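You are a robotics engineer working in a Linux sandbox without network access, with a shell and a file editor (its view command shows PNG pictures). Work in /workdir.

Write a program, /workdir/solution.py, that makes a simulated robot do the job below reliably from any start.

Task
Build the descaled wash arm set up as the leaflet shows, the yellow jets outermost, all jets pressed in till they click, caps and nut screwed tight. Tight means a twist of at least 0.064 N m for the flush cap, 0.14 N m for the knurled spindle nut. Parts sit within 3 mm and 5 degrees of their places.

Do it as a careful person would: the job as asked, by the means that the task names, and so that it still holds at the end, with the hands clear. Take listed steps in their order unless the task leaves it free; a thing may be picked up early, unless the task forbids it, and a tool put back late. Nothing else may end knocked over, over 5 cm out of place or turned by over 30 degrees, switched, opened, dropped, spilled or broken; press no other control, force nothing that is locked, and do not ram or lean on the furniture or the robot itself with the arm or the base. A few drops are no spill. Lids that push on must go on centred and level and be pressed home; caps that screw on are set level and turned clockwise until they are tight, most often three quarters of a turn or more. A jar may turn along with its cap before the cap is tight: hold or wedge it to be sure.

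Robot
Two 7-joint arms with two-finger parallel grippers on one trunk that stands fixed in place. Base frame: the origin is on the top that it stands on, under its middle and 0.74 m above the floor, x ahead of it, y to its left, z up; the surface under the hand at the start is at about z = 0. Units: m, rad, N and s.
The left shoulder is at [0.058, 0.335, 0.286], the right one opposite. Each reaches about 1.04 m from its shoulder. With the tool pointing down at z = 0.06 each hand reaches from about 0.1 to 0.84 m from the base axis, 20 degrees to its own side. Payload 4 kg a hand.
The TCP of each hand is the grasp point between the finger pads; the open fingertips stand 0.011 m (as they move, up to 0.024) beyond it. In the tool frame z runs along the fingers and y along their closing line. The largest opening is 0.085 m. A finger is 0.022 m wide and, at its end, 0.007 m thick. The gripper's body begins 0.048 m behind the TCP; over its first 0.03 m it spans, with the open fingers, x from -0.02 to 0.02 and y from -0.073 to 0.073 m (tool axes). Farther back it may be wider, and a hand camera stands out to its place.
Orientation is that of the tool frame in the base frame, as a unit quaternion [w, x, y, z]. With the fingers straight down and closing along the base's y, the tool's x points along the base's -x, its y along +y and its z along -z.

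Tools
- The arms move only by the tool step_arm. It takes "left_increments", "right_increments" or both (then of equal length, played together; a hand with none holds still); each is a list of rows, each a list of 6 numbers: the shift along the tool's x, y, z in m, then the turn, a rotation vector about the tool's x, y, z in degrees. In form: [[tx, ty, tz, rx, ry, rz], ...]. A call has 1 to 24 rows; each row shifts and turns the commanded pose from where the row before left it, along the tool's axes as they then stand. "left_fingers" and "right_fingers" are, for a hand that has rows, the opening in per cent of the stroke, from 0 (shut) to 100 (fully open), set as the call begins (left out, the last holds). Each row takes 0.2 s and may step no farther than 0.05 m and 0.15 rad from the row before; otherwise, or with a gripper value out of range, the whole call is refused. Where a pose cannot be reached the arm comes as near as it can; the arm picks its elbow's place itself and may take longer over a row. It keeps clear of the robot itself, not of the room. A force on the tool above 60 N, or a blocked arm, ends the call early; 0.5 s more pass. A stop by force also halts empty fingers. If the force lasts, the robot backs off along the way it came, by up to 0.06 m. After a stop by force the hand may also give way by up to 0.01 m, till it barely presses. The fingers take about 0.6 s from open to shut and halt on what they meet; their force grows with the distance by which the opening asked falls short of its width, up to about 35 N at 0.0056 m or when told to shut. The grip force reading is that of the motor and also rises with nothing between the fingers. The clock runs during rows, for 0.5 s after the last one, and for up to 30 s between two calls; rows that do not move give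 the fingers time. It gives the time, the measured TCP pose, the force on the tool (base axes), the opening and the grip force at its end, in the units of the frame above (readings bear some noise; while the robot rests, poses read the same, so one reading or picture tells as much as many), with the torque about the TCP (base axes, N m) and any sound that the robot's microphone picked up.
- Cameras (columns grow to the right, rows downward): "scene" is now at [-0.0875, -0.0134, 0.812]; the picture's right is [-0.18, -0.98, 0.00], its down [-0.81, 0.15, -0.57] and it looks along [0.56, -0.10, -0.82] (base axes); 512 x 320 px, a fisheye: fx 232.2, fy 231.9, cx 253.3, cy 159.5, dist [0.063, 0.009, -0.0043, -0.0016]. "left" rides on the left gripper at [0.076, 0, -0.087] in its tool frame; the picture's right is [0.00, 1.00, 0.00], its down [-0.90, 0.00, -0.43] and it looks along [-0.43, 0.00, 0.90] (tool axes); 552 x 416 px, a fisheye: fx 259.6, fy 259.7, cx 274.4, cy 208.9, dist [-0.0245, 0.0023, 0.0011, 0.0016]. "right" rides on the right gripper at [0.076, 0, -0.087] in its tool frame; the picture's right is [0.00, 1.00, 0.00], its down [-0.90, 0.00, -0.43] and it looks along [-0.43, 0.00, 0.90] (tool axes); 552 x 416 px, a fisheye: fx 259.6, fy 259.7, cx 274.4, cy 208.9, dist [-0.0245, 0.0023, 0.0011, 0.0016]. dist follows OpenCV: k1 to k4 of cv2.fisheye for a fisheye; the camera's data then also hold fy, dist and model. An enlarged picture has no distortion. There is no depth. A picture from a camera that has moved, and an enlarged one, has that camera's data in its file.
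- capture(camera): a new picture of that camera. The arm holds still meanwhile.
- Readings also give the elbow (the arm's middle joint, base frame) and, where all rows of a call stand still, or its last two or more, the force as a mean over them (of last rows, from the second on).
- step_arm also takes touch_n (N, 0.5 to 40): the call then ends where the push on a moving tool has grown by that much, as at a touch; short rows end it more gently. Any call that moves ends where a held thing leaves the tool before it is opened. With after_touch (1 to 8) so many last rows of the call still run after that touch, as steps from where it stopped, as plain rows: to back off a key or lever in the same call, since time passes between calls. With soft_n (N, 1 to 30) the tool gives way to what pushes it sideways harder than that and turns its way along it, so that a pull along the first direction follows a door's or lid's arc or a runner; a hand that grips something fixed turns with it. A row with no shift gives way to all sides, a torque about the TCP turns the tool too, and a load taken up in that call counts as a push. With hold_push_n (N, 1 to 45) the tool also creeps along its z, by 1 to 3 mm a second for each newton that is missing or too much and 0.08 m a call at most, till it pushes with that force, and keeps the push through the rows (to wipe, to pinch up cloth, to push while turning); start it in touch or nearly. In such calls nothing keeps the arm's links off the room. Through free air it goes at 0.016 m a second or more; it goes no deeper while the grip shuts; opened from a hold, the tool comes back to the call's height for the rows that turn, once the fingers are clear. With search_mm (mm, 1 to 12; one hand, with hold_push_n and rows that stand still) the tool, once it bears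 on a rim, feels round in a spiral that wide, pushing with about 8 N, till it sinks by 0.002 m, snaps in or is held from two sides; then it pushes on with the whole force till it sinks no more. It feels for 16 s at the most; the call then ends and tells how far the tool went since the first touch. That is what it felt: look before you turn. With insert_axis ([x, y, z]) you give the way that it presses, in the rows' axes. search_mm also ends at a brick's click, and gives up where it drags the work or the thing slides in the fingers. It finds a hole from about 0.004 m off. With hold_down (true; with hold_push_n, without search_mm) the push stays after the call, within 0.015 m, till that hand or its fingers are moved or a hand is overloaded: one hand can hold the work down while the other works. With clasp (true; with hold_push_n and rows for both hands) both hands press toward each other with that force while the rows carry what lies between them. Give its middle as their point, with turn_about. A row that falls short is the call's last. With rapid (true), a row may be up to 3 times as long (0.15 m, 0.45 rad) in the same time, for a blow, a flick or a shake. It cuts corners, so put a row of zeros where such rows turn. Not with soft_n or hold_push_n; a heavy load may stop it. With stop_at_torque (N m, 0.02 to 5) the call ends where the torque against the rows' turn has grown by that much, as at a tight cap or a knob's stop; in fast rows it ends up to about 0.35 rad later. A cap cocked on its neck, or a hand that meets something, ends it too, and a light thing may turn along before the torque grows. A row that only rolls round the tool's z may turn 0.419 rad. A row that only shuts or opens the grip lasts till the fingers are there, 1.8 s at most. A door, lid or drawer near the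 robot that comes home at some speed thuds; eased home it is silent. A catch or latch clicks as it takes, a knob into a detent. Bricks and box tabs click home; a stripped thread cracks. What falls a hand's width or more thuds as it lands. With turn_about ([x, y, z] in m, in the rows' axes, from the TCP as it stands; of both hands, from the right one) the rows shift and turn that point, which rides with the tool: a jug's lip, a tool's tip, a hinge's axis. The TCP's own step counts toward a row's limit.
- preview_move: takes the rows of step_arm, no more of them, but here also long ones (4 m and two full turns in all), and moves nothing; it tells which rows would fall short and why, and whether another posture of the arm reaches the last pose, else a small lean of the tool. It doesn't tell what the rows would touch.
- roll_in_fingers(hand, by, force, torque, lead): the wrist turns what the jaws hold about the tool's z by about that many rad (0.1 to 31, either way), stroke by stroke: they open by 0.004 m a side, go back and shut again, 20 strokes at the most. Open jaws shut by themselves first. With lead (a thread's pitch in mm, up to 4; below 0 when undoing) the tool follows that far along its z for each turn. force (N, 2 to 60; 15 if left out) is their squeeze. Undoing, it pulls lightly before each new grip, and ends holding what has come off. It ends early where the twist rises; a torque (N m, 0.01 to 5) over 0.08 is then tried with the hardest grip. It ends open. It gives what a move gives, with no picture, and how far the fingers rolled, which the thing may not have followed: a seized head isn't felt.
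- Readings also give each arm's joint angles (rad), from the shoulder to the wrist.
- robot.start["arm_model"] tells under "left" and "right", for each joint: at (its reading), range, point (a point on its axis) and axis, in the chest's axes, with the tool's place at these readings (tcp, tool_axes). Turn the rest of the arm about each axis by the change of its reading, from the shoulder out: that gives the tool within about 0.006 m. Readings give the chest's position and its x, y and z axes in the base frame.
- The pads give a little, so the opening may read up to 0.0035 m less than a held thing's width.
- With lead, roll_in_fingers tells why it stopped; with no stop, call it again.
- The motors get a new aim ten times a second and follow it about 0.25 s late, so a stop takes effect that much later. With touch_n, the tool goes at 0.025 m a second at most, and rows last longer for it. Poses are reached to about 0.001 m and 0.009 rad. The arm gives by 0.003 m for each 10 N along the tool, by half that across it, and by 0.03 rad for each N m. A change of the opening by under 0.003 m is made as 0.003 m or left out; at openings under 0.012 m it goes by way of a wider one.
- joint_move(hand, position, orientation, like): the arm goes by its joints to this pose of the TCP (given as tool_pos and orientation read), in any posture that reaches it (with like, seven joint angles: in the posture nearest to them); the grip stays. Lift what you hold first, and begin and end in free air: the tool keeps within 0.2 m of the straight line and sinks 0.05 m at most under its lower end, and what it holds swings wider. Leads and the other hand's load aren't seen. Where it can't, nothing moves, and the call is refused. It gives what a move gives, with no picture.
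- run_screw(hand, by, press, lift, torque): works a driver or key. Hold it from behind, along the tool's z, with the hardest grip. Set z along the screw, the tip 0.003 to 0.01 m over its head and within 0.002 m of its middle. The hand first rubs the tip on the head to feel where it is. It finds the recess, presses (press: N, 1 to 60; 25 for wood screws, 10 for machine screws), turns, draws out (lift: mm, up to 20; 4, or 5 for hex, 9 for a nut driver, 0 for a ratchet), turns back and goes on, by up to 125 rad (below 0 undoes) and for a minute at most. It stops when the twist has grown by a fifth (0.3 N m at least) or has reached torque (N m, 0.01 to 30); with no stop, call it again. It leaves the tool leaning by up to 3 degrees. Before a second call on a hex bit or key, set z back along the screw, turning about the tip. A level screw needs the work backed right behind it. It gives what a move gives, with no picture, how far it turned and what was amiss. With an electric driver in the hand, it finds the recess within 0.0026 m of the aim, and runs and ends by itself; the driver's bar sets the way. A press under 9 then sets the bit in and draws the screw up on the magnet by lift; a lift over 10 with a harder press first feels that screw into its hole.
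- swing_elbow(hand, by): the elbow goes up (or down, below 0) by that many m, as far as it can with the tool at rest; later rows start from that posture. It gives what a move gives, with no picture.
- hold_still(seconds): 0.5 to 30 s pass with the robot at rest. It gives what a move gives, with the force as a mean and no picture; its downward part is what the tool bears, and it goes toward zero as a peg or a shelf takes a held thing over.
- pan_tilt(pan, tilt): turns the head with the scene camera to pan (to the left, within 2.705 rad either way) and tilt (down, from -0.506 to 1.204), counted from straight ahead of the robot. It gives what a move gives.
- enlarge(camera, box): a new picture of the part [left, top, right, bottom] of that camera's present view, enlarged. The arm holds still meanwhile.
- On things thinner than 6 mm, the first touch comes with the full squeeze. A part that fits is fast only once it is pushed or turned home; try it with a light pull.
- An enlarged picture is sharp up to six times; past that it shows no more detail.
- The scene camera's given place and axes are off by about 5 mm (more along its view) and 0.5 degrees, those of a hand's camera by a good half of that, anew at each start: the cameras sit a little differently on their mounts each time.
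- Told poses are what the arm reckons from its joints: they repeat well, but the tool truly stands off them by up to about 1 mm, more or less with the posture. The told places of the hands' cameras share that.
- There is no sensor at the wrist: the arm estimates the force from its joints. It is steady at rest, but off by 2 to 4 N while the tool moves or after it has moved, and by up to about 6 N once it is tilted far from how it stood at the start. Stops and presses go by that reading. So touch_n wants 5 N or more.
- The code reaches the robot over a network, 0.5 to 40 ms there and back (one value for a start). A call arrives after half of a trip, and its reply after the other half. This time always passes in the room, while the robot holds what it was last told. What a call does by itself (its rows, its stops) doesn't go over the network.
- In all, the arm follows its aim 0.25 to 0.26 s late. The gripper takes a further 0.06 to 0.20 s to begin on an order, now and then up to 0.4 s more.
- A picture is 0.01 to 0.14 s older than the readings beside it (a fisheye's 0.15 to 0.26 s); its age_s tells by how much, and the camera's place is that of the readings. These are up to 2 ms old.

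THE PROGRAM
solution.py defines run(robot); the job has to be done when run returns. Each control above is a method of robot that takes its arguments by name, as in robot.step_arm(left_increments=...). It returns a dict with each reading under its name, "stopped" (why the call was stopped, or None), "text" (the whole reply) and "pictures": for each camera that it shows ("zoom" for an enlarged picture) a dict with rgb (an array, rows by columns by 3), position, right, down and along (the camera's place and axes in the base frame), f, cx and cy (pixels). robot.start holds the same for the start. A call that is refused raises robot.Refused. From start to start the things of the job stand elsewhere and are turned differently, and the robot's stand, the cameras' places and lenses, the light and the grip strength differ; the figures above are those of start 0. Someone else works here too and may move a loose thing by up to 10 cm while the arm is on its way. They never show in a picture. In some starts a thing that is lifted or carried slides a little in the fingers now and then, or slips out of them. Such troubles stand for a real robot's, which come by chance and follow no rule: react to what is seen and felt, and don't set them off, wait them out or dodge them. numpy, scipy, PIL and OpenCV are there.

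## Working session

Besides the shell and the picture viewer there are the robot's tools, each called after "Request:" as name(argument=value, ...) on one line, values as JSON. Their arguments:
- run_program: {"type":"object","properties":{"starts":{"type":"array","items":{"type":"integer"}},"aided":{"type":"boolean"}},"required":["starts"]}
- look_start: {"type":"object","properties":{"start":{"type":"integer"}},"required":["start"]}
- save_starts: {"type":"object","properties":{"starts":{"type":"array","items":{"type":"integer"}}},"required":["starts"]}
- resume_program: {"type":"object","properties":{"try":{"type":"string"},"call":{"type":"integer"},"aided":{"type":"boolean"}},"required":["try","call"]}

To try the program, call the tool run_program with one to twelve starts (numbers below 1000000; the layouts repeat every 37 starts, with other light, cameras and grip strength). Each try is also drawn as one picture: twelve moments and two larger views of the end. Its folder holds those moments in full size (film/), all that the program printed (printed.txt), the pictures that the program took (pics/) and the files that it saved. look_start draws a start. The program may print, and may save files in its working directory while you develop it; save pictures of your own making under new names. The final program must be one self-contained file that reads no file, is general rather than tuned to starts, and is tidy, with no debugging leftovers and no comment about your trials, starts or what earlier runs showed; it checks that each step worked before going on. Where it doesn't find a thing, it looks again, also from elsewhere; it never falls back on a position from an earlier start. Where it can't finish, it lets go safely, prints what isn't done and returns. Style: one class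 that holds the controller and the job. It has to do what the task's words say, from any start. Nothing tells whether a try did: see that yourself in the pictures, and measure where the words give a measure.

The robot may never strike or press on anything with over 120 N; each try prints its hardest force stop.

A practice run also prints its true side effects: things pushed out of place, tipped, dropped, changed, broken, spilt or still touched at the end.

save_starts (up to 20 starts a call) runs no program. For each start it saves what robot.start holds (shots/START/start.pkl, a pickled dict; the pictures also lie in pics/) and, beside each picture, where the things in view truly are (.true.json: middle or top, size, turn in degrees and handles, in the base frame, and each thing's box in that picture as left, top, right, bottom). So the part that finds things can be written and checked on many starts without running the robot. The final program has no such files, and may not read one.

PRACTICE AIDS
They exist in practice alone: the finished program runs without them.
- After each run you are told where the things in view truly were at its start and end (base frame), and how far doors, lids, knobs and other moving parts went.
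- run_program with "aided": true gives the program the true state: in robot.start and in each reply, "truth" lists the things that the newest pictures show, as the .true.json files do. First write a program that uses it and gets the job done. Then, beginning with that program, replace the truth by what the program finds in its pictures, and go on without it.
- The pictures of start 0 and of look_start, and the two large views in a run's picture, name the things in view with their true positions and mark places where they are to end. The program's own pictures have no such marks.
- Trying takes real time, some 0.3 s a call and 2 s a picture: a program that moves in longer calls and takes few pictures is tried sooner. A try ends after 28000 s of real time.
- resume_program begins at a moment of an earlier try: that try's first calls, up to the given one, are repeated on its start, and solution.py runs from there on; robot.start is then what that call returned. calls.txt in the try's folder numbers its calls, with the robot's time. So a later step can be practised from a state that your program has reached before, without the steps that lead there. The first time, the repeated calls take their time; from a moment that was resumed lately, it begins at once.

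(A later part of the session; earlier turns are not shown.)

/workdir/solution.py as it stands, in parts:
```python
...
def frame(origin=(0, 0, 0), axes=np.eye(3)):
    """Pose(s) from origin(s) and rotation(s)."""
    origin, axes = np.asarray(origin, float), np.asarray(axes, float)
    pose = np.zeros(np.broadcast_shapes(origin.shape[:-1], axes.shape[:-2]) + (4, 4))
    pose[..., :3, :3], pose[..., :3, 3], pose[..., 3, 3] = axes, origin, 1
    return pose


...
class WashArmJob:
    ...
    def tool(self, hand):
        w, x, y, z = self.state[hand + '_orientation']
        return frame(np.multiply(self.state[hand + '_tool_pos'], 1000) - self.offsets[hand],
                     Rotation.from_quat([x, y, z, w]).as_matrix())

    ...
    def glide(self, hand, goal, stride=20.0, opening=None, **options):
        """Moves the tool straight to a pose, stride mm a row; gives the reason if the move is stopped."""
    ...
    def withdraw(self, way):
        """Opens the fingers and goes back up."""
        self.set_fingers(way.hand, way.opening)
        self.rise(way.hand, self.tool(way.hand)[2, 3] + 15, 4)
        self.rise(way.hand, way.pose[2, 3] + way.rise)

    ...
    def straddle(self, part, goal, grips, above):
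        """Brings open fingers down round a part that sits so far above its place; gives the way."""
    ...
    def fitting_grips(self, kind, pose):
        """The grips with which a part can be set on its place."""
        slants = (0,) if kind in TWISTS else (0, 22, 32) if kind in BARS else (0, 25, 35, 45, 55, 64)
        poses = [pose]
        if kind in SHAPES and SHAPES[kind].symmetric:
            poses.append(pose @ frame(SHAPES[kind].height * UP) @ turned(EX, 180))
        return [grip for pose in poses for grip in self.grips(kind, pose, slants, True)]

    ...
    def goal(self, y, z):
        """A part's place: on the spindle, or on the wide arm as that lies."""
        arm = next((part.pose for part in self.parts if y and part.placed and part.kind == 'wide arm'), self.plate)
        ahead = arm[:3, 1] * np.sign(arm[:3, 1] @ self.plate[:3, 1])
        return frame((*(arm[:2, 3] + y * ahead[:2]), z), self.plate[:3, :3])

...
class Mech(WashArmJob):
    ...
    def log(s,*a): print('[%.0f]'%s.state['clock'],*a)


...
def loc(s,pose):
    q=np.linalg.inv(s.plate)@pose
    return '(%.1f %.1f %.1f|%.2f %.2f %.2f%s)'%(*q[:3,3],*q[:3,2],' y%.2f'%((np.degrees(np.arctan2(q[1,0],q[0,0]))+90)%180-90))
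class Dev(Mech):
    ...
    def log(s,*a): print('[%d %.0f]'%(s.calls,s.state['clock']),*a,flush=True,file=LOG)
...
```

```bash
cd /workdir; cat src/30_move.py src/44_track.py
```

```text
    # ---- Moving

    def leg_postures(self, start, end):
        levers = (600, 700, 500, 600, 330, 350, 200 if self.held and self.held.part.kind in BARS else 90)
        return np.linspace(start, end, 3 + int(np.linalg.norm((end - start) * levers) / 14))

    def route(self, hand, goal, detour=False):
        """Postures that lead to the goal along straight joint moves, clear of everything. detour: not the plain way."""
        start, solids = self.joints(hand), self.solids()
        ends = np.array([start, goal])
        (end_centres, end_gaps), end_poses = self.travel_gaps(hand, ends, solids), self.chain(hand, ends)[0]

        def free(postures, margin):
            centres, gaps = self.travel_gaps(hand, postures, solids)
            relief = end_gaps - 3 + 0.12 * np.linalg.norm(centres[:, None] - end_centres, axis=3)
            return (gaps > np.minimum(margin, relief.min(axis=1))).all(axis=1)

        tries = ((28, 0, 0), (28, 40, 0.15), (20, 120, 0.4), (12, 300, 0.8), (6, 500, 1.3))
        for margin, count, spread in tries[2 * detour:]:
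            shares = np.append([0, 0, 1, 1], self.random.uniform(-0.05, 1.05, count))[:, None]
            nodes = start + shares * (goal - start)
            nodes[4:] += self.random.normal(0, spread, (count, 7))
            poses = self.chain(hand, nodes)[0]
            poses[:, 2, 3] = np.maximum(poses[:, 2, 3], end_poses[:, 2, 3].min()) + np.append(
                [50, 120, 50, 120], self.random.uniform(0, 150 + 200 * spread, count))
            for _ in range(2):
                nodes = self.follow(hand, nodes, poses)[0]
            nodes = nodes[self.slack(hand, nodes).min(axis=1) > 0.1]
            nodes = np.vstack([ends, nodes[free(nodes, margin + 3)]])
            heights = self.chain(hand, nodes)[0][:, 2, 3]
            costs = self.joint_distance(nodes[:, None], nodes) + 0.3 + (0.004 if self.held else 0) * heights
            costs[0, 1] += 9 * detour
            checked = set()
            while len(checked) < 60 + count:
                before = dijkstra(costs, indices=0, return_predecessors=True)[1]
                if before[1] < 0:
                    break
                path = [1]
                while path[0]:
                    path.insert(0, before[path[0]])
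                for a, b in zip(path, path[1:]):
                    if (a, b) not in checked:
                        checked.add((a, b))
                        leg = self.leg_postures(nodes[a], nodes[b])
                        if not (free(leg[::4], margin).all() and free(leg, margin).all()):
                            costs[a, b] = costs[b, a] = np.inf
                            break
                else:
                    return [posture for a, b in zip(path, path[1:])
                            for posture in self.split_leg(hand, nodes[a], nodes[b])]
        return None

    def split_leg(self, hand, start, end):
        """Cuts a joint move into pieces along which the tool stays near the straight line."""
        tips = self.chain(hand, np.linspace(start, end, 15))[0][:, :3, 3]
        if (np.abs(end - start).max() < 1.9 and segment_distance(tips, tips[0], tips[-1]).max() < 120
                and tips[:, 2].min() > tips[[0, -1], 2].min() - 25):
            return [end]
        middle = (start + end) / 2
        return self.split_leg(hand, start, middle) + self.split_leg(hand, middle, end)

    def travel(self, hand, goal):
        """Takes the arm to a posture through free air."""
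        self.make_way(hand, goal)
        for attempt in range(5):
            path = self.route(hand, goal, attempt > 1)
            if path is None:
                break
            if all(self.joint_leg(hand, posture) for posture in path):
                return
            if self.held:
                self.check_held()
        raise Trouble(f'the {hand} arm finds no way')

    def joint_leg(self, hand, posture, halvings=2):
        """One straight joint move, in pieces if it is refused; tells whether it ends in the posture."""
        pose = self.chain(hand, posture[None])[0][0]
        x, y, z, w = Rotation.from_matrix(pose[:3, :3]).as_quat().tolist()
        try:
            reply = self.call('joint_move', hand=hand, position=((pose[:3, 3] + self.offsets[hand]) / 1000).tolist(),
                              orientation=[w, x, y, z], like=posture.tolist())
        except self.robot.Refused:
            pieces = (self.joints(hand) + posture) / 2, posture
            return halvings > 0 and all(self.joint_leg(hand, piece, halvings - 1) for piece in pieces)
        return not reply['stopped'] and np.abs(self.joints(hand) - posture).max() < 0.45

    def make_way(self, hand, goal):
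        """Parks the other arm if it is near the way to a posture."""
        leg = np.linspace(self.joints(hand), goal, 12)
        poses, places, _ = self.chain(hand, leg)
        points = np.concatenate([places[:, 3:], poses[:, None, :3, 3]], axis=1)
        other = HANDS[hand == 'left']
        if self.parked != other and any((segment_distance(points, start, end) < radius + 280).any()
                                        for start, end, radius in self.capsules(other)[2:]):
            self.park(other)
        if self.parked == hand:
            self.parked = None

    def park(self, hand):
        """Takes an arm up and away from the work."""
        now, solids = self.joints(hand), self.solids()
        goals = np.array([(swing, lean, twist, 1.3, 0, 1.6, roll) for swing in np.arange(-2.7, 2.8, 0.3)
                          for lean in (-0.3, 0, 0.3) for twist in np.arange(-2.4, 2.5, 0.4)
                          for roll in [np.clip(now[6], -2.5, 2.5)]])
        poses, places, _ = self.chain(hand, goals)
        rivals = [self.arms[HANDS[hand == 'left']].base, self.plate[:3, 3]]
        distance = sum(np.minimum(np.linalg.norm((points - rival)[:, :2], axis=1), 750)
                       for points in (poses[:, :3, 3], places[:, 3]) for rival in rivals)
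        gaps = [self.travel_gaps(hand, each, solids)[1].min(axis=1) for each in np.linspace(now, goals, 8)[2:]]
        costs = 0.3 * self.joint_distance(goals, now) - distance / 150 + 0.8 * (np.min(gaps, axis=0) < 10)
        costs += np.where(gaps[-1] < 34, np.inf, self.posture_costs(hand, goals, solids))
        for goal in goals[np.argsort(costs)[:3]]:
            path = self.route(hand, goal)
            if path and all(self.joint_leg(hand, posture) for posture in path):
                self.parked = hand
                return

    def glide(self, hand, goal, stride=20.0, opening=None, **options):
        """Moves the tool straight to a pose, stride mm a row; gives the reason if the move is stopped."""
        start = self.tool(hand)
        shift = goal[:3, 3] - start[:3, 3]
        turn = Rotation.from_matrix(start[:3, :3].T @ goal[:3, :3]).as_rotvec(degrees=True)
        count = max(1, math.ceil(max(np.linalg.norm(shift) / stride, np.linalg.norm(turn) / min(stride, 6))))
        rows = [np.append(shift @ (start @ turned(turn, k / count))[:3, :3] / 1000, turn) / count for k in range(count)]
        for k in range(0, count, 24):
            stopped = self.step(hand, rows[k:k + 24], opening, **options)['stopped']
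            if stopped:
                return stopped
        return None

    def step(self, hand, rows, opening=None, **options):
        if opening is not None:
            options[hand + '_fingers'] = float(np.clip(100 * opening / FULL_OPENING, 0, 100))
        return self.call('step_arm', **{hand + '_increments': np.asarray(rows, float).tolist()}, **options)

    def set_fingers(self, hand, opening):
        return self.step(hand, np.zeros((3, 6)), opening)

    def settle(self, hand, goal):
        """Moves the tool to a pose in free air and takes out what is left of the error."""
        for _ in range(3):
            error = np.linalg.inv(self.tool(hand)) @ goal
            if np.linalg.norm(error[:3, 3]) < 0.35 and Rotation.from_matrix(error[:3, :3]).magnitude() < 0.006:
                return
            if self.glide(hand, goal):
                raise Trouble(f'the {hand} hand was stopped')
        if np.linalg.norm(self.tool(hand)[:3, 3] - goal[:3, 3]) > 2:
            raise Trouble(f'the {hand} hand falls short')

    # ---- Keeping track of things

    def calibrate(self):
        """Finds the plate, turning the head as far as need be, and calibrates the hands on it."""
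        views = list(self.lenses.values())
        for pans in ((), (0, 0.6, -0.6), (0.3, -0.3, 1.1, -1.1)):
            for pan in pans:
                self.call('pan_tilt', pan=pan, tilt=1.0)
                views.append(self.picture('scene', self.call('capture', camera='scene')['pictures']['scene']))
            score, plate = self.find_plate(views)
            if score > (0.7 if pans else 1.0) and self.calibrate_hands(plate):
                return
        raise Trouble('the plate is not found')

    def calibrate_hands(self, plate):
        """Measures the plate, how the hands' cameras sit on their mounts, and how far the two arms disagree; tells
        whether the plate is there."""
        self.set_plate(plate)
        leaflet = plate @ frame((250, -80, 0)) @ turned(EY, LEAFLET_LEAN)
        self.fixtures, fits = [block(leaflet, (0, 200), (-260, 260), (0, 330))], {}
        targets = [(carry(plate, (0, y, z)), distance, size) for y, z, distance, size in (
            (0, 40, 330, 450), (150, 20, 200, 200), (0, 40, 330, 450), (0, 70, 220, 230), (-150, 20, 200, 200))]
        for hand in HANDS:
            views, best = self.looks(targets, [hand]), Record(pose=plate, support=0)
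            for yaw, span in ((0, 12), (-1, 8), (1, 8), (0, 4), (0.3, 3), (-0.3, 3)):
                found = self.fit('plate', best.pose @ turned(UP, yaw), views, (6, 6, 0.5, 0, 0, 2), span, mount=3)
                best = max(best, found, key=lambda fit: fit.support)
            if best.support < 0.45:
                return False
            fits[hand], self.mounts[hand] = best.pose, best.mount
        poses = np.array(list(fits.values()))
        axes = Rotation.from_matrix(poses[:, :3, :3]).mean().as_matrix()
        plate = frame(poses[:, :3, 3].mean(axis=0) * (1, 1, 0), axes)
        self.offsets.update({hand: (pose - plate)[:3, 3] for hand, pose in fits.items()})
        self.set_plate(plate)
        return True

    def sweep(self, places, lean=8):
        views = [self.look(carry(self.plate, (x, y, 10)), 380, 480, lean=lean, off=10) for x, y in places]
        return [view for view in views if view]

    def survey(self):
        """Finds the leaflet, the boards and the parts."""
        views = self.sweep(SWEEP)
        self.fixtures = self.find_leaflet(views) + self.find_boards(views)
        self.gather(views)
        self.search(self.missing())

    def missing(self):
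        """The kinds of the parts that are not accounted for."""
        kinds = [kind for kind, _, _ in STEPS]
        for part in self.parts:
            kinds.remove(part.kind)
        return kinds

    def gather(self, views):
        """Takes a close look wherever wide views suggest a part that is not accounted for."""
        for kind in BARS:
            bar = kind in self.missing() and self.find_bar(kind, views)
            if bar and self.measure(bar):
                self.parts.append(bar)
        for level in (ON_TABLE, ON_ARM) if self.done > 1 else (ON_TABLE,):
            misses = 0
            for spot in sorted(self.find_spots(views, level), key=lambda spot: spot.kinds[0] not in HUES):
                column = spot.place + np.outer((-9 * (level == ON_TABLE), 0, 9), UP)
                if (set(spot.kinds) & set(self.missing()) and spot.score > 0.12 + 0.04 * misses
                        and sphere_gaps(column, 0, self.solids_of(self.parts)).min() > 3):
                    misses += not self.identify(spot)

    def identify(self, spot):
        """Takes note of the part at a spot; tells whether it is one that was not accounted for."""
        found = self.recognise(spot.kinds, self.looks([(spot.place, 240, 110)] * 2), spot.place, self.solids())
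        wanted = found.support > 0.62 and found.kind in self.missing()
        if wanted:
            self.parts.append(Record(kind=found.kind, pose=found.pose, placed=False, doubted=False))
        return wanted

    def search(self, kinds, near=None):
        """Looks for the parts of these kinds that are not accounted for: near a place first, then ever farther."""
        rounds = [(np.add(SWEEP, (-70, 60)), 20), (SWEEP, 8), (np.add(SWEEP, (30, -60)), 35), (OUTSKIRTS, 15)]
        if near is not None:
            rounds.insert(0, (carry(np.linalg.inv(self.plate), near)[:2] + [(-50, 0), (30, 50), (30, -50)], 12))
        for places, lean in rounds:
            if set(kinds) & set(self.missing()):
                self.gather(self.sweep(places, lean))

    def close_looks(self, part, lean):
        if part.kind in BARS:
            return self.looks([(carry(part.pose, (0, y, 15)), distance, size) for y, distance, size in (
                (0, 330, 450), (-100, 240, 260), (100, 240, 260))], lean=lean, but=[part])
        target = carry(part.pose, 0.7 * SHAPES[part.kind].height * UP)
        return self.looks([(target, 240, 110)] * 2, lean=lean, but=[part])

    def measure(self, part, lean=25, fitted=False):
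        """Takes a part's pose anew from close by; tells whether the part is there. fitted: it was set on its place,
        where it can be off in little but its height."""
        views, solids, found = self.close_looks(part, lean), self.solids(part), Record(pose=part.pose, support=0)
        if part.kind in BARS:
            for height, span in ((0, 8), (-6, 6), (6, 6), (0, 2), (1, 1.5), (-1, 1.5)):
                fit = self.fit(part.kind, raised(found.pose, height), views, (5, 5, 6, 2, 4, 1.5), span,
                               part.pose[:3, :3], solids=solids)
                found = max(found, fit, key=lambda fit: fit.support)
        elif fitted:
            found = max((self.judge(part.kind, raised(part.pose, height), views, (1.5, 1.5, 1.5, 2, 2, 0), 2.0, solids)
                         for height in (0, -2, 2, 4, 7, 11, 15, 18)), key=lambda fit: fit.support)
        else:
            found = self.recognise([part.kind], views, self.middle(part), solids, part.pose)
        if found.support < (0.38 if part.kind in BARS else 0.5):
            return False
        part.pose = found.pose
        return True

    def locate(self, part, fitted=False):
        """Measures a part that may have moved; if it is gone, looks for it and gives up the step at hand."""
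        if not any(self.measure(part, lean, fitted) for lean in ((40, 25, 50) if fitted else (25, 40))):
            self.lose(part, part.pose[:3, 3])
            raise Trouble(f'the {part.kind} is not where it was')

    def lose(self, part, near):
        """Looks for a part that was last near a place. It may have fallen onto its own place."""
        kind, y, z = STEPS[self.done]
        part.pose, self.attempt = self.goal(y, z), None
        if part.kind != kind or np.linalg.norm((near - part.pose[:3, 3])[:2]) > 80 or not self.measure(part, 40, True):
            self.parts = [other for other in self.parts if other is not part]
            self.search([part.kind], near)
```

```bash
cd /workdir; grep -n "FINAL" runs/033_start40/log.txt; ls runs/033_start40/state_*.pkl | tail -2; ./mk 033_start40 1133; cat >> solution.py <<'EOF'
def HOOK(s):
    s.done=16; s.skip=18
    part=s.part('thin arm'); goal=s.goal(0,95)
    grips=[Record(hold=g.hold,width=60) for g in s.fitting_grips(part.kind,goal)]
    way=s.straddle(part,goal,grips,1)
    s.log('hook at',loc(s,s.tool(way.hand)),way.opening)
    s.glide(way.hand,frame(s.plate[:3,0]*48)@s.tool(way.hand),3)
    s.withdraw(way)
    s.done=0
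EOF
python3 -m py_compile solution.py; cat src/50_plan.py
```

```text
238:[1133 2189] === FINAL
runs/033_start40/state_1079.pkl
runs/033_start40/state_1133.pkl

    # ---- Choosing grips. A hold is the tool's pose in the part's frame.

    @staticmethod
    def side_hold(shape, slant, spin, floor, seated):
        """Hold across a round part from its +x side, the tool slanted from the part's axis by that many degrees, as
        deep as the floor allows. spin: the part's pose; seated: the pads must stay clear of the part's seat."""
        tip = fingertip(2 * shape.radius)
        axes = (turned(EY, slant) @ turned(EY, 180))[:3, :3]
        offsets = np.array([(x, 0, tip - depth) for x in np.arange(-9, 9.1, 1.5) for depth in np.arange(-2, 14, 0.5)])
        holds = frame(np.mean(shape.band) * UP - offsets @ axes.T, axes)
        heights = np.linspace(*shape.band, 12)
        line = carry(np.linalg.inv(holds), np.outer(heights, UP))
        inside = np.minimum(11 - np.abs(line[..., 0]), tip - line[..., 2])
        scores = np.clip(inside / 3, 0, 1).mean(axis=1) + 0.01 * np.minimum(inside, 8).mean(axis=1)
        scores -= 0.001 * np.abs(offsets[:, 0])
        corners = carry(holds, [(x, y * (shape.radius + 7), tip) for x in (-11, 11) for y in (-1, 1)])
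        scores[carry(spin, corners)[..., 2].min(axis=1) < floor] = -1
        if slant > 90:
            scores[corners[..., 0].min(axis=1) < 1.3 - shape.radius] = -1  # the part can only be laid down
        if seated:
            scores[corners[..., 2].min(axis=1) < shape.lowest] = -1
            seat = carry(np.linalg.inv(holds), (0, 0, shape.band[0] - 1))[:, 0]
            if shape.radius < 10:
                scores[np.minimum(11 - np.abs(seat[:, 0]), tip - seat[:, 2]) > -1] = -1
        best = np.argmax(scores)
        return holds[best], scores[best]

    @staticmethod
    def foot_level(kind, pose):
        """Height of a round part's lowest point."""
        radii, heights = np.transpose(SHAPES[kind].profile)
        return pose[2, 3] + np.min(heights * pose[2, 2] - radii * math.sqrt(max(1 - pose[2, 2] ** 2, 0)))

    @staticmethod
    def spins(kind, pose):
        """The frames that stand for one and the same pose of a part."""
        if kind in BARS:
            return pose @ turned(UP, [0, 180])
        return along(pose[:3, 3], pose[:3, 2]) @ turned(UP, np.arange(0, 360, 15) if abs(pose[2, 2]) > 0.7 else [0])

    def grips(self, kind, pose, slants, seated):
        """Ways to take a part: records of the part's frame, the hold, the width held and a cost. Those with the same
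        style can be set down alike."""
        grips, flips = [], turned(UP, [0, 180])
        if kind in BARS:
            bar = BARS[kind]
            for spin, slant, flip in itertools.product(self.spins(kind, pose), slants, range(2)):
                axes = (turned(EX, -slant) @ turned(UP, 90) @ turned(EY, 180))[:3, :3]
                corner = (0, bar.radius + 9, 2.0)
                hold = frame(corner - axes @ (0, 0, fingertip(2 * bar.side)) + 11 * math.sin(math.radians(slant)) * UP,
                             axes)
                grips.append(Record(spin=spin, hold=hold @ flips[flip], width=2 * bar.side, cost=slant / 100,
                                    style=(slant, flip)))
            return grips
        shape, floor, upright = SHAPES[kind], self.foot_level(kind, pose), abs(pose[2, 2]) > 0.995
        for slant, shy in itertools.product(slants, (1.3, 4.5)):
            found = None
            for spin in self.spins(kind, pose):
                if found is None or not upright:
                    found = self.side_hold(shape, slant, spin, floor + shy, seated)
                hold, score = found
                lean = angle_between((spin @ hold)[:3, 2], -UP)
                if score > 0.3 and lean < 65:
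                    cost = 3 * (1.1 - score) + (lean / 60) ** 2 + 3 * abs(spin[2, 1]) + 0.1 * shy
                    grips += [Record(spin=spin, hold=hold @ flips[flip], width=2 * shape.radius, cost=cost,
                                     style=(slant, flip)) for flip in range(2)]
        return grips

    def pinches(self, kind, pose):
        """Ways to take a lying part across whichever sides come. It may turn in such a grip, so they serve just to
        shift it."""
        spin, floor, grips = along(pose[:3, 3], pose[:3, 2]), self.foot_level(kind, pose), []
        points = carry(spin, SHAPES[kind].rings.reshape(-1, 3))
        heading = math.degrees(math.atan2(spin[1, 2], spin[0, 2]))
        for yaw, lean in itertools.product(range(0, 360, 15), (0, -15, 15, -30, 30, -45, 45, -60, 60)):
            axes = (turned(UP, heading + yaw) @ turned(EY, 180 + lean))[:3, :3]
            across = points @ axes[:, 1]
            first, second = (points[np.abs(across - end) < 0.7].mean(axis=0) for end in (across.min(), across.max()))
            width, skew = math.ceil(np.ptp(across)), abs((first - second) @ axes[:, 0])
            for shift, shy in itertools.product((0, -3.5, 3.5, -7, 7), (1.5, 4.5)):
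                tip = (first + second) / 2 + shift * axes[:, 0]
                depth = min((floor + shy + 11 * abs(axes[2, 0]) - tip[2]) / axes[2, 2], 12)
                if depth > 2.5 and abs(shift) + skew / 2 < 10.5:
                    hold = np.linalg.inv(spin) @ frame(tip + (depth - fingertip(width)) * axes[:, 2], axes)
                    grips.append(Record(spin=spin, hold=hold, width=width, style=('pinch', yaw, lean, shift, shy),
                                        cost=skew / 8 + (lean / 60) ** 2 + abs(shift) / 10 + 0.1 * shy))
        return grips

    def has_failed(self, hand, poses):
        """Which tool poses are much like one that has not worked in this step."""
        failed = np.zeros(len(poses), bool)
        for way in self.setbacks:
            error = np.linalg.inv(way.pose) @ poses
            failed |= (way.hand == hand) & (np.linalg.norm(error[:, :3, 3], axis=1) < 25) & (
                np.trace(error, axis1=1, axis2=2) > 3.75)
        return failed

    def reaches(self, hands, poses, widths, costs, solids, top, plays=((16, 0), (10, 0.4), (5, 1.5))):
        """Ways to bring the open hand straight down on tool poses, as records. They begin at the height top, or
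        as much higher as the fingers need to open fully."""
        poses, widths, costs = np.array(poses), np.array(widths), np.array(costs, float)
        openings, extra = np.zeros(len(poses)), np.full(len(poses), np.inf)
        rises = np.maximum(top - poses[:, 2, 3], 30)
        for width in np.unique(widths):
            chosen = np.flatnonzero(widths == width)
            fingers, body = self.hand_gaps(poses[chosen], width, solids)
            chosen = left = chosen[(fingers > 0.3) & (body > 0)]
            for _ in range(4):
                gaps = [self.hand_gaps(raised(poses[left], rises[left]), each, solids) for each in (50, FULL_OPENING)]
                left = left[np.min(gaps, axis=(0, 1)) < 5]
                rises[left] += 25
            for play, penalty in plays:
                left, least = chosen[np.isinf(extra[chosen])], FAR
                for share in (0, 0.06, 0.15, 0.3, 0.5, 0.75, 1):
                    fingers, body = self.hand_gaps(raised(poses[left], share * rises[left]), width + play, solids)
                    clear = (fingers > 0.8) & (body > 0)
                    left, least = left[clear], np.minimum(least, body)[clear]
                openings[left], extra[left] = width + play, penalty + 1.5 * np.maximum(1 - least / 15, 0) ** 2
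        ways = []
        for hand in hands:
            usable = np.flatnonzero(np.isfinite(extra) & ~self.has_failed(hand, poses))
            found = self.postures_for(hand, poses[usable], (costs + extra)[usable], solids, rises[usable], most=400)
            ways += [Record(hand=hand, number=k, pose=poses[k], opening=openings[k], rise=rises[k], posture=posture,
                            cost=cost) for k, posture, cost in zip(usable[found[0]], *found[1:])]
        return sorted(ways, key=lambda way: way.cost)

    def pick_ways(self, grips, solids):
        """Ways to take a part with one of the grips, and to lift it clear, also of the spindle."""
        if not grips:
            return []
        poses, foot = [grip.spin @ grip.hold for grip in grips], grips[0].spin[:3, 3]
        threaded = np.linalg.norm((foot - self.plate[:3, 3])[:2]) < 12
        ways = self.reaches(HANDS, poses, [grip.width for grip in grips], [grip.cost for grip in grips], solids,
                            poses[0][2, 3] + max(70, threaded * (SPINDLE_TOP + 35 - foot[2])))
        for way in ways:
            way.grip = grips[way.number]
        return ways

    def put_ways(self, hands, kind, goals, grips, solids, top):
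        """Ways to set a part down at one of the goal poses, for each of the holds."""
        options = [(k, spin, grip) for k, goal in enumerate(goals) for spin in self.spins(kind, goal) for grip in grips
                   if spin[2, :3] @ grip.hold[:3, 2] < -0.4]
        if not options:
            return []
        poses = np.array([spin @ grip.hold for _, spin, grip in options])
        ways = self.reaches(hands, poses, [grip.width for _, _, grip in options],
                            (angle_between(poses[:, :3, 2], -UP) / 60) ** 2
                            + (angle_between(poses[:, :3, :3] @ CAMERA[:3, 3], UP) / 90) ** 2, solids,
                            top + poses[:, 2, 3] - goals[0][2, 3])
        for way in ways:
            way.goal, way.spin, way.grip = options[way.number]
            way.cost += 5 * (kind in TWISTS) * max(2.7 - self.wrist_room(way.hand, way.posture), 0)
        return ways

    @staticmethod
    def styles(grips):
        """The first grip of each of the first styles."""
        styles = {}
        for grip in grips:
            if len(styles) < 26:
                styles.setdefault(grip.style, grip)
        return styles

    def best_pair(self, kind, picks, goals, solids, top):
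        """The pick that goes best with a way to set the part down, with that way; or None."""
        best = (np.inf, None)
        for hand in HANDS:
            mine = [pick for pick in picks if pick.hand == hand]
            styles = self.styles(pick.grip for pick in mine)
            puts = self.put_ways([hand], kind, goals, list(styles.values()), solids, top)
            for style in styles:
                first, second = ([way for way in ways if way.grip.style == style] for ways in (mine, puts))
                if second:
                    starts, ends = (np.array([way.posture for way in ways]) for ways in (first, second))
                    costs = np.add.outer([way.cost for way in first], [way.cost for way in second])
                    costs += 0.1 * self.joint_distance(starts, self.joints(hand))[:, None]
                    costs += (1.0 if kind in BARS else 0.3) * self.joint_distance(starts[:, None], ends)
                    a, b = np.unravel_index(np.argmin(costs), costs.shape)
                    best = min(best, (costs[a, b], (first[a], second[b])), key=lambda pair: pair[0])
        return best[1]

    def press_ways(self, spot, opening, slants, solids, top, hands=HANDS):
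        """Ways to bring the fingertips down on a spot."""
        poses, costs = [], []
        for slant, yaw, flip in itertools.product(slants, range(0, 360, 15), (0, 180)):
            if slant or not flip:
                tips = frame(spot) @ turned(UP, yaw) @ turned(EY, slant + 180)
                poses.append(tips @ frame((11 if slant else 0, 0, -fingertip(opening))) @ turned(UP, flip))
                costs.append(slant / 20)
        return self.reaches(hands, poses, [opening] * len(poses), costs, solids, top, plays=[(0, 0)])
```

Request:
resume_program(try="033_start40", call=1133, aided=true)

```text
start 40: the program ran to its end; ended at 2291 s after 49 calls; force stops 0; side effects: none; picture: runs/036_start40/film.png
truly, at the start (base frame, m): wide wash arm middle [0.355, -0.012, 0.029], turned -90.0 degrees; thin rinse arm middle [0.425, -0.012, 0.026], turned -90.0 degrees; thrust washer middle [0.277, 0.035, 0.014], turned 160.0 degrees; thrust washer middle [0.261, 0.301, 0.012], turned -55.0 degrees; hub bush middle [0.357, 0.385, 0.014], turned 54.0 degrees; hub bush middle [0.07, 0.095, 0.014], turned 128.0 degrees; hub spacer middle [0.514, 0.204, 0.012], turned 19.0 degrees; drive jet middle [0.476, -0.066, 0.01], turned -68.0 degrees; wash jet middle [0.345, -0.362, 0.018], turned 157.0 degrees; wash jet middle [0.162, -0.034, 0.01], turned -178.0 degrees; wash jet middle [0.196, -0.189, 0.01], turned 170.0 degrees; wash jet middle [0.432, -0.274, 0.018], turned 155.0 degrees; drive jet middle [0.39, -0.413, 0.01], turned -114.0 degrees; flush cap middle [0.309, -0.289, 0.017], turned 130.0 degrees; flush cap middle [0.191, -0.254, 0.014], turned -81.0 degrees; knurled spindle nut middle [0.286, 0.415, 0.011], turned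 -87.0 degrees
truly, at the end (base frame, m): wide wash arm middle [0.26, -0.02, 0.053], turned -90.0 degrees; thin rinse arm middle [0.259, -0.021, 0.107], turned -91.0 degrees; thrust washer middle [0.26, -0.02, 0.034], turned 144.0 degrees; thrust washer middle [0.26, -0.02, 0.132], turned -56.0 degrees; hub bush middle [0.26, -0.02, 0.115], turned -53.0 degrees; hub bush middle [0.26, -0.02, 0.058], turned 113.0 degrees; hub spacer middle [0.26, -0.02, 0.083], turned -22.0 degrees; drive jet middle [0.26, -0.152, 0.072], turned -30.0 degrees; wash jet middle [0.26, -0.112, 0.072], turned -4.0 degrees; wash jet middle [0.26, 0.072, 0.072], turned 40.0 degrees; wash jet middle [0.26, -0.072, 0.072], turned -165.0 degrees; wash jet middle [0.26, 0.032, 0.072], turned 0.0 degrees; drive jet middle [0.26, 0.112, 0.072], turned 15.0 degrees; flush cap middle [0.26, 0.158, 0.067], turned 176.0 degrees; flush cap middle [0.26, -0.198, 0.067], turned -14.0 degrees; knurled spindle nut middle [0.26, -0.02, 0.148], turned 138.0 degrees
DONE
```

```bash
cd /workdir; ls runs | tail -5; cat runs/036_start40/log.txt; cat runs/036_start40/calls.txt | tail -55 | cut -c1-140
```

```text
033_start38
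033_start40
033_start41
034_start20
036_start40
[1140 2204] hook at (0.2 -35.1 125.1|-0.00 0.38 -0.93 y89.93) 76.0
[1144 2211] === FINAL
[1154 2230] measure thin arm False sup 0.21 v[126, 127, 128] (-0.7 -0.2 95.0|0.00 0.00 1.00 y0.07) TRUE (1.2 0.6 95.0|0.00 0.00 1.00 y24.95)[0.095, 0.119]
[1165] TROUBLE lining up the thin arm: the thin arm was not seen in line
[1165 2247] === FINAL
[1177 2276] measure thin arm True sup 0.51 v[129, 130, 131] (-0.8 -0.3 95.1|0.01 -0.00 1.00 y-1.19) TRUE (-0.8 -0.4 95.0|0.00 0.00 1.00 y-1.05)[0.095, 0.119]
[1177] TROUBLE The wash arm set is built.
[1182 2291] DONE cpu 4
1128 2181.7 s joint_move
1129 2183.6 s step_arm
1130 2183.6 s enlarge
1131 2187.7 s joint_move
1132 2188.8 s step_arm
1133 2188.8 s enlarge
1134 2193.4 s joint_move
1135 2198.0 s joint_move
1136 2199.3 s step_arm
1137 2200.2 s step_arm
1138 2200.9 s step_arm
1139 2201.6 s step_arm
1140 2204.1 s step_arm
1141 2207.8 s step_arm
1142 2208.9 s step_arm
1143 2210.2 s step_arm
1144 2211.3 s step_arm
1145 2212.5 s joint_move
1146 2218.1 s joint_move
1147 2219.6 s step_arm
1148 2219.6 s enlarge
1149 2224.2 s joint_move
1150 2225.3 s step_arm
1151 2225.3 s enlarge
1152 2229.0 s joint_move
1153 2230.1 s step_arm
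1154 2230.1 s enlarge
1155 2233.7 s joint_move
1156 2235.2 s joint_move
1157 2236.5 s step_arm
1158 2237.4 s step_arm
1159 2238.1 s step_arm
1160 2238.8 s step_arm
1161 2241.3 s step_arm
1162 2242.8 s step_arm
1163 2244.5 s step_arm
1164 2245.8 s step_arm
1165 2246.9 s step_arm
1166 2250.8 s joint_move
1167 2254.5 s joint_move
1168 2256.0 s step_arm
1169 2256.0 s enlarge
1170 2259.6 s joint_move
1171 2263.2 s joint_move
1172 2264.3 s step_arm
1173 2264.3 s enlarge
1174 2269.6 s joint_move
1175 2274.9 s joint_move
1176 2276.0 s step_arm
1177 2276.0 s enlarge
1178 2280.7 s joint_move
1179 2284.1 s joint_move
1180 2287.4 s joint_move
1181 2290.2 s joint_move
1182 2291.0 s joint_move
```

View /workdir/runs/036_start40/film.png

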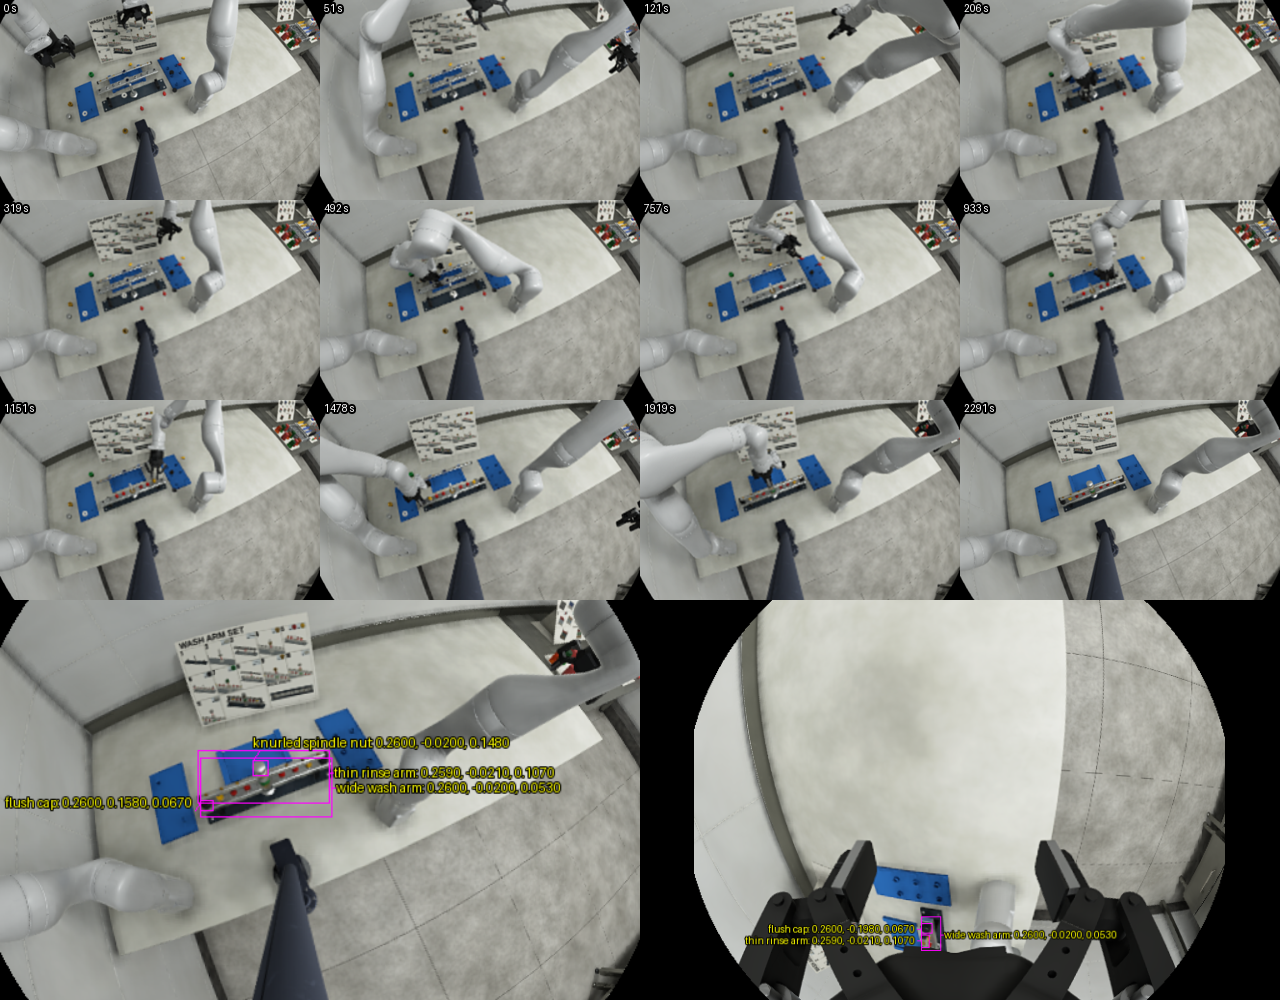

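```bash
cd /workdir; ./mk; tail -3 solution.py; ls runs | cut -d_ -f2 | sort | uniq -c | sort -k2.6n | awk '{printf "%s:%s ",$2,$1}'
```

```text
    LOG.close(); LEGS.close()
import sys
RESUME=None
start13:1 start15:1 start16:1 start17:1 start18:1 start19:1 start23:1 start37:1 start38:1 start41:1 start8:1 start11:2 start12:2 start21:2 start24:2 start3:2 start4:2 start40:2 start9:2 start1:3 start14:3 start2:3 start20:3 start22:3 start5:3 start6:3 start10:4 start7:4 start0:24 
```

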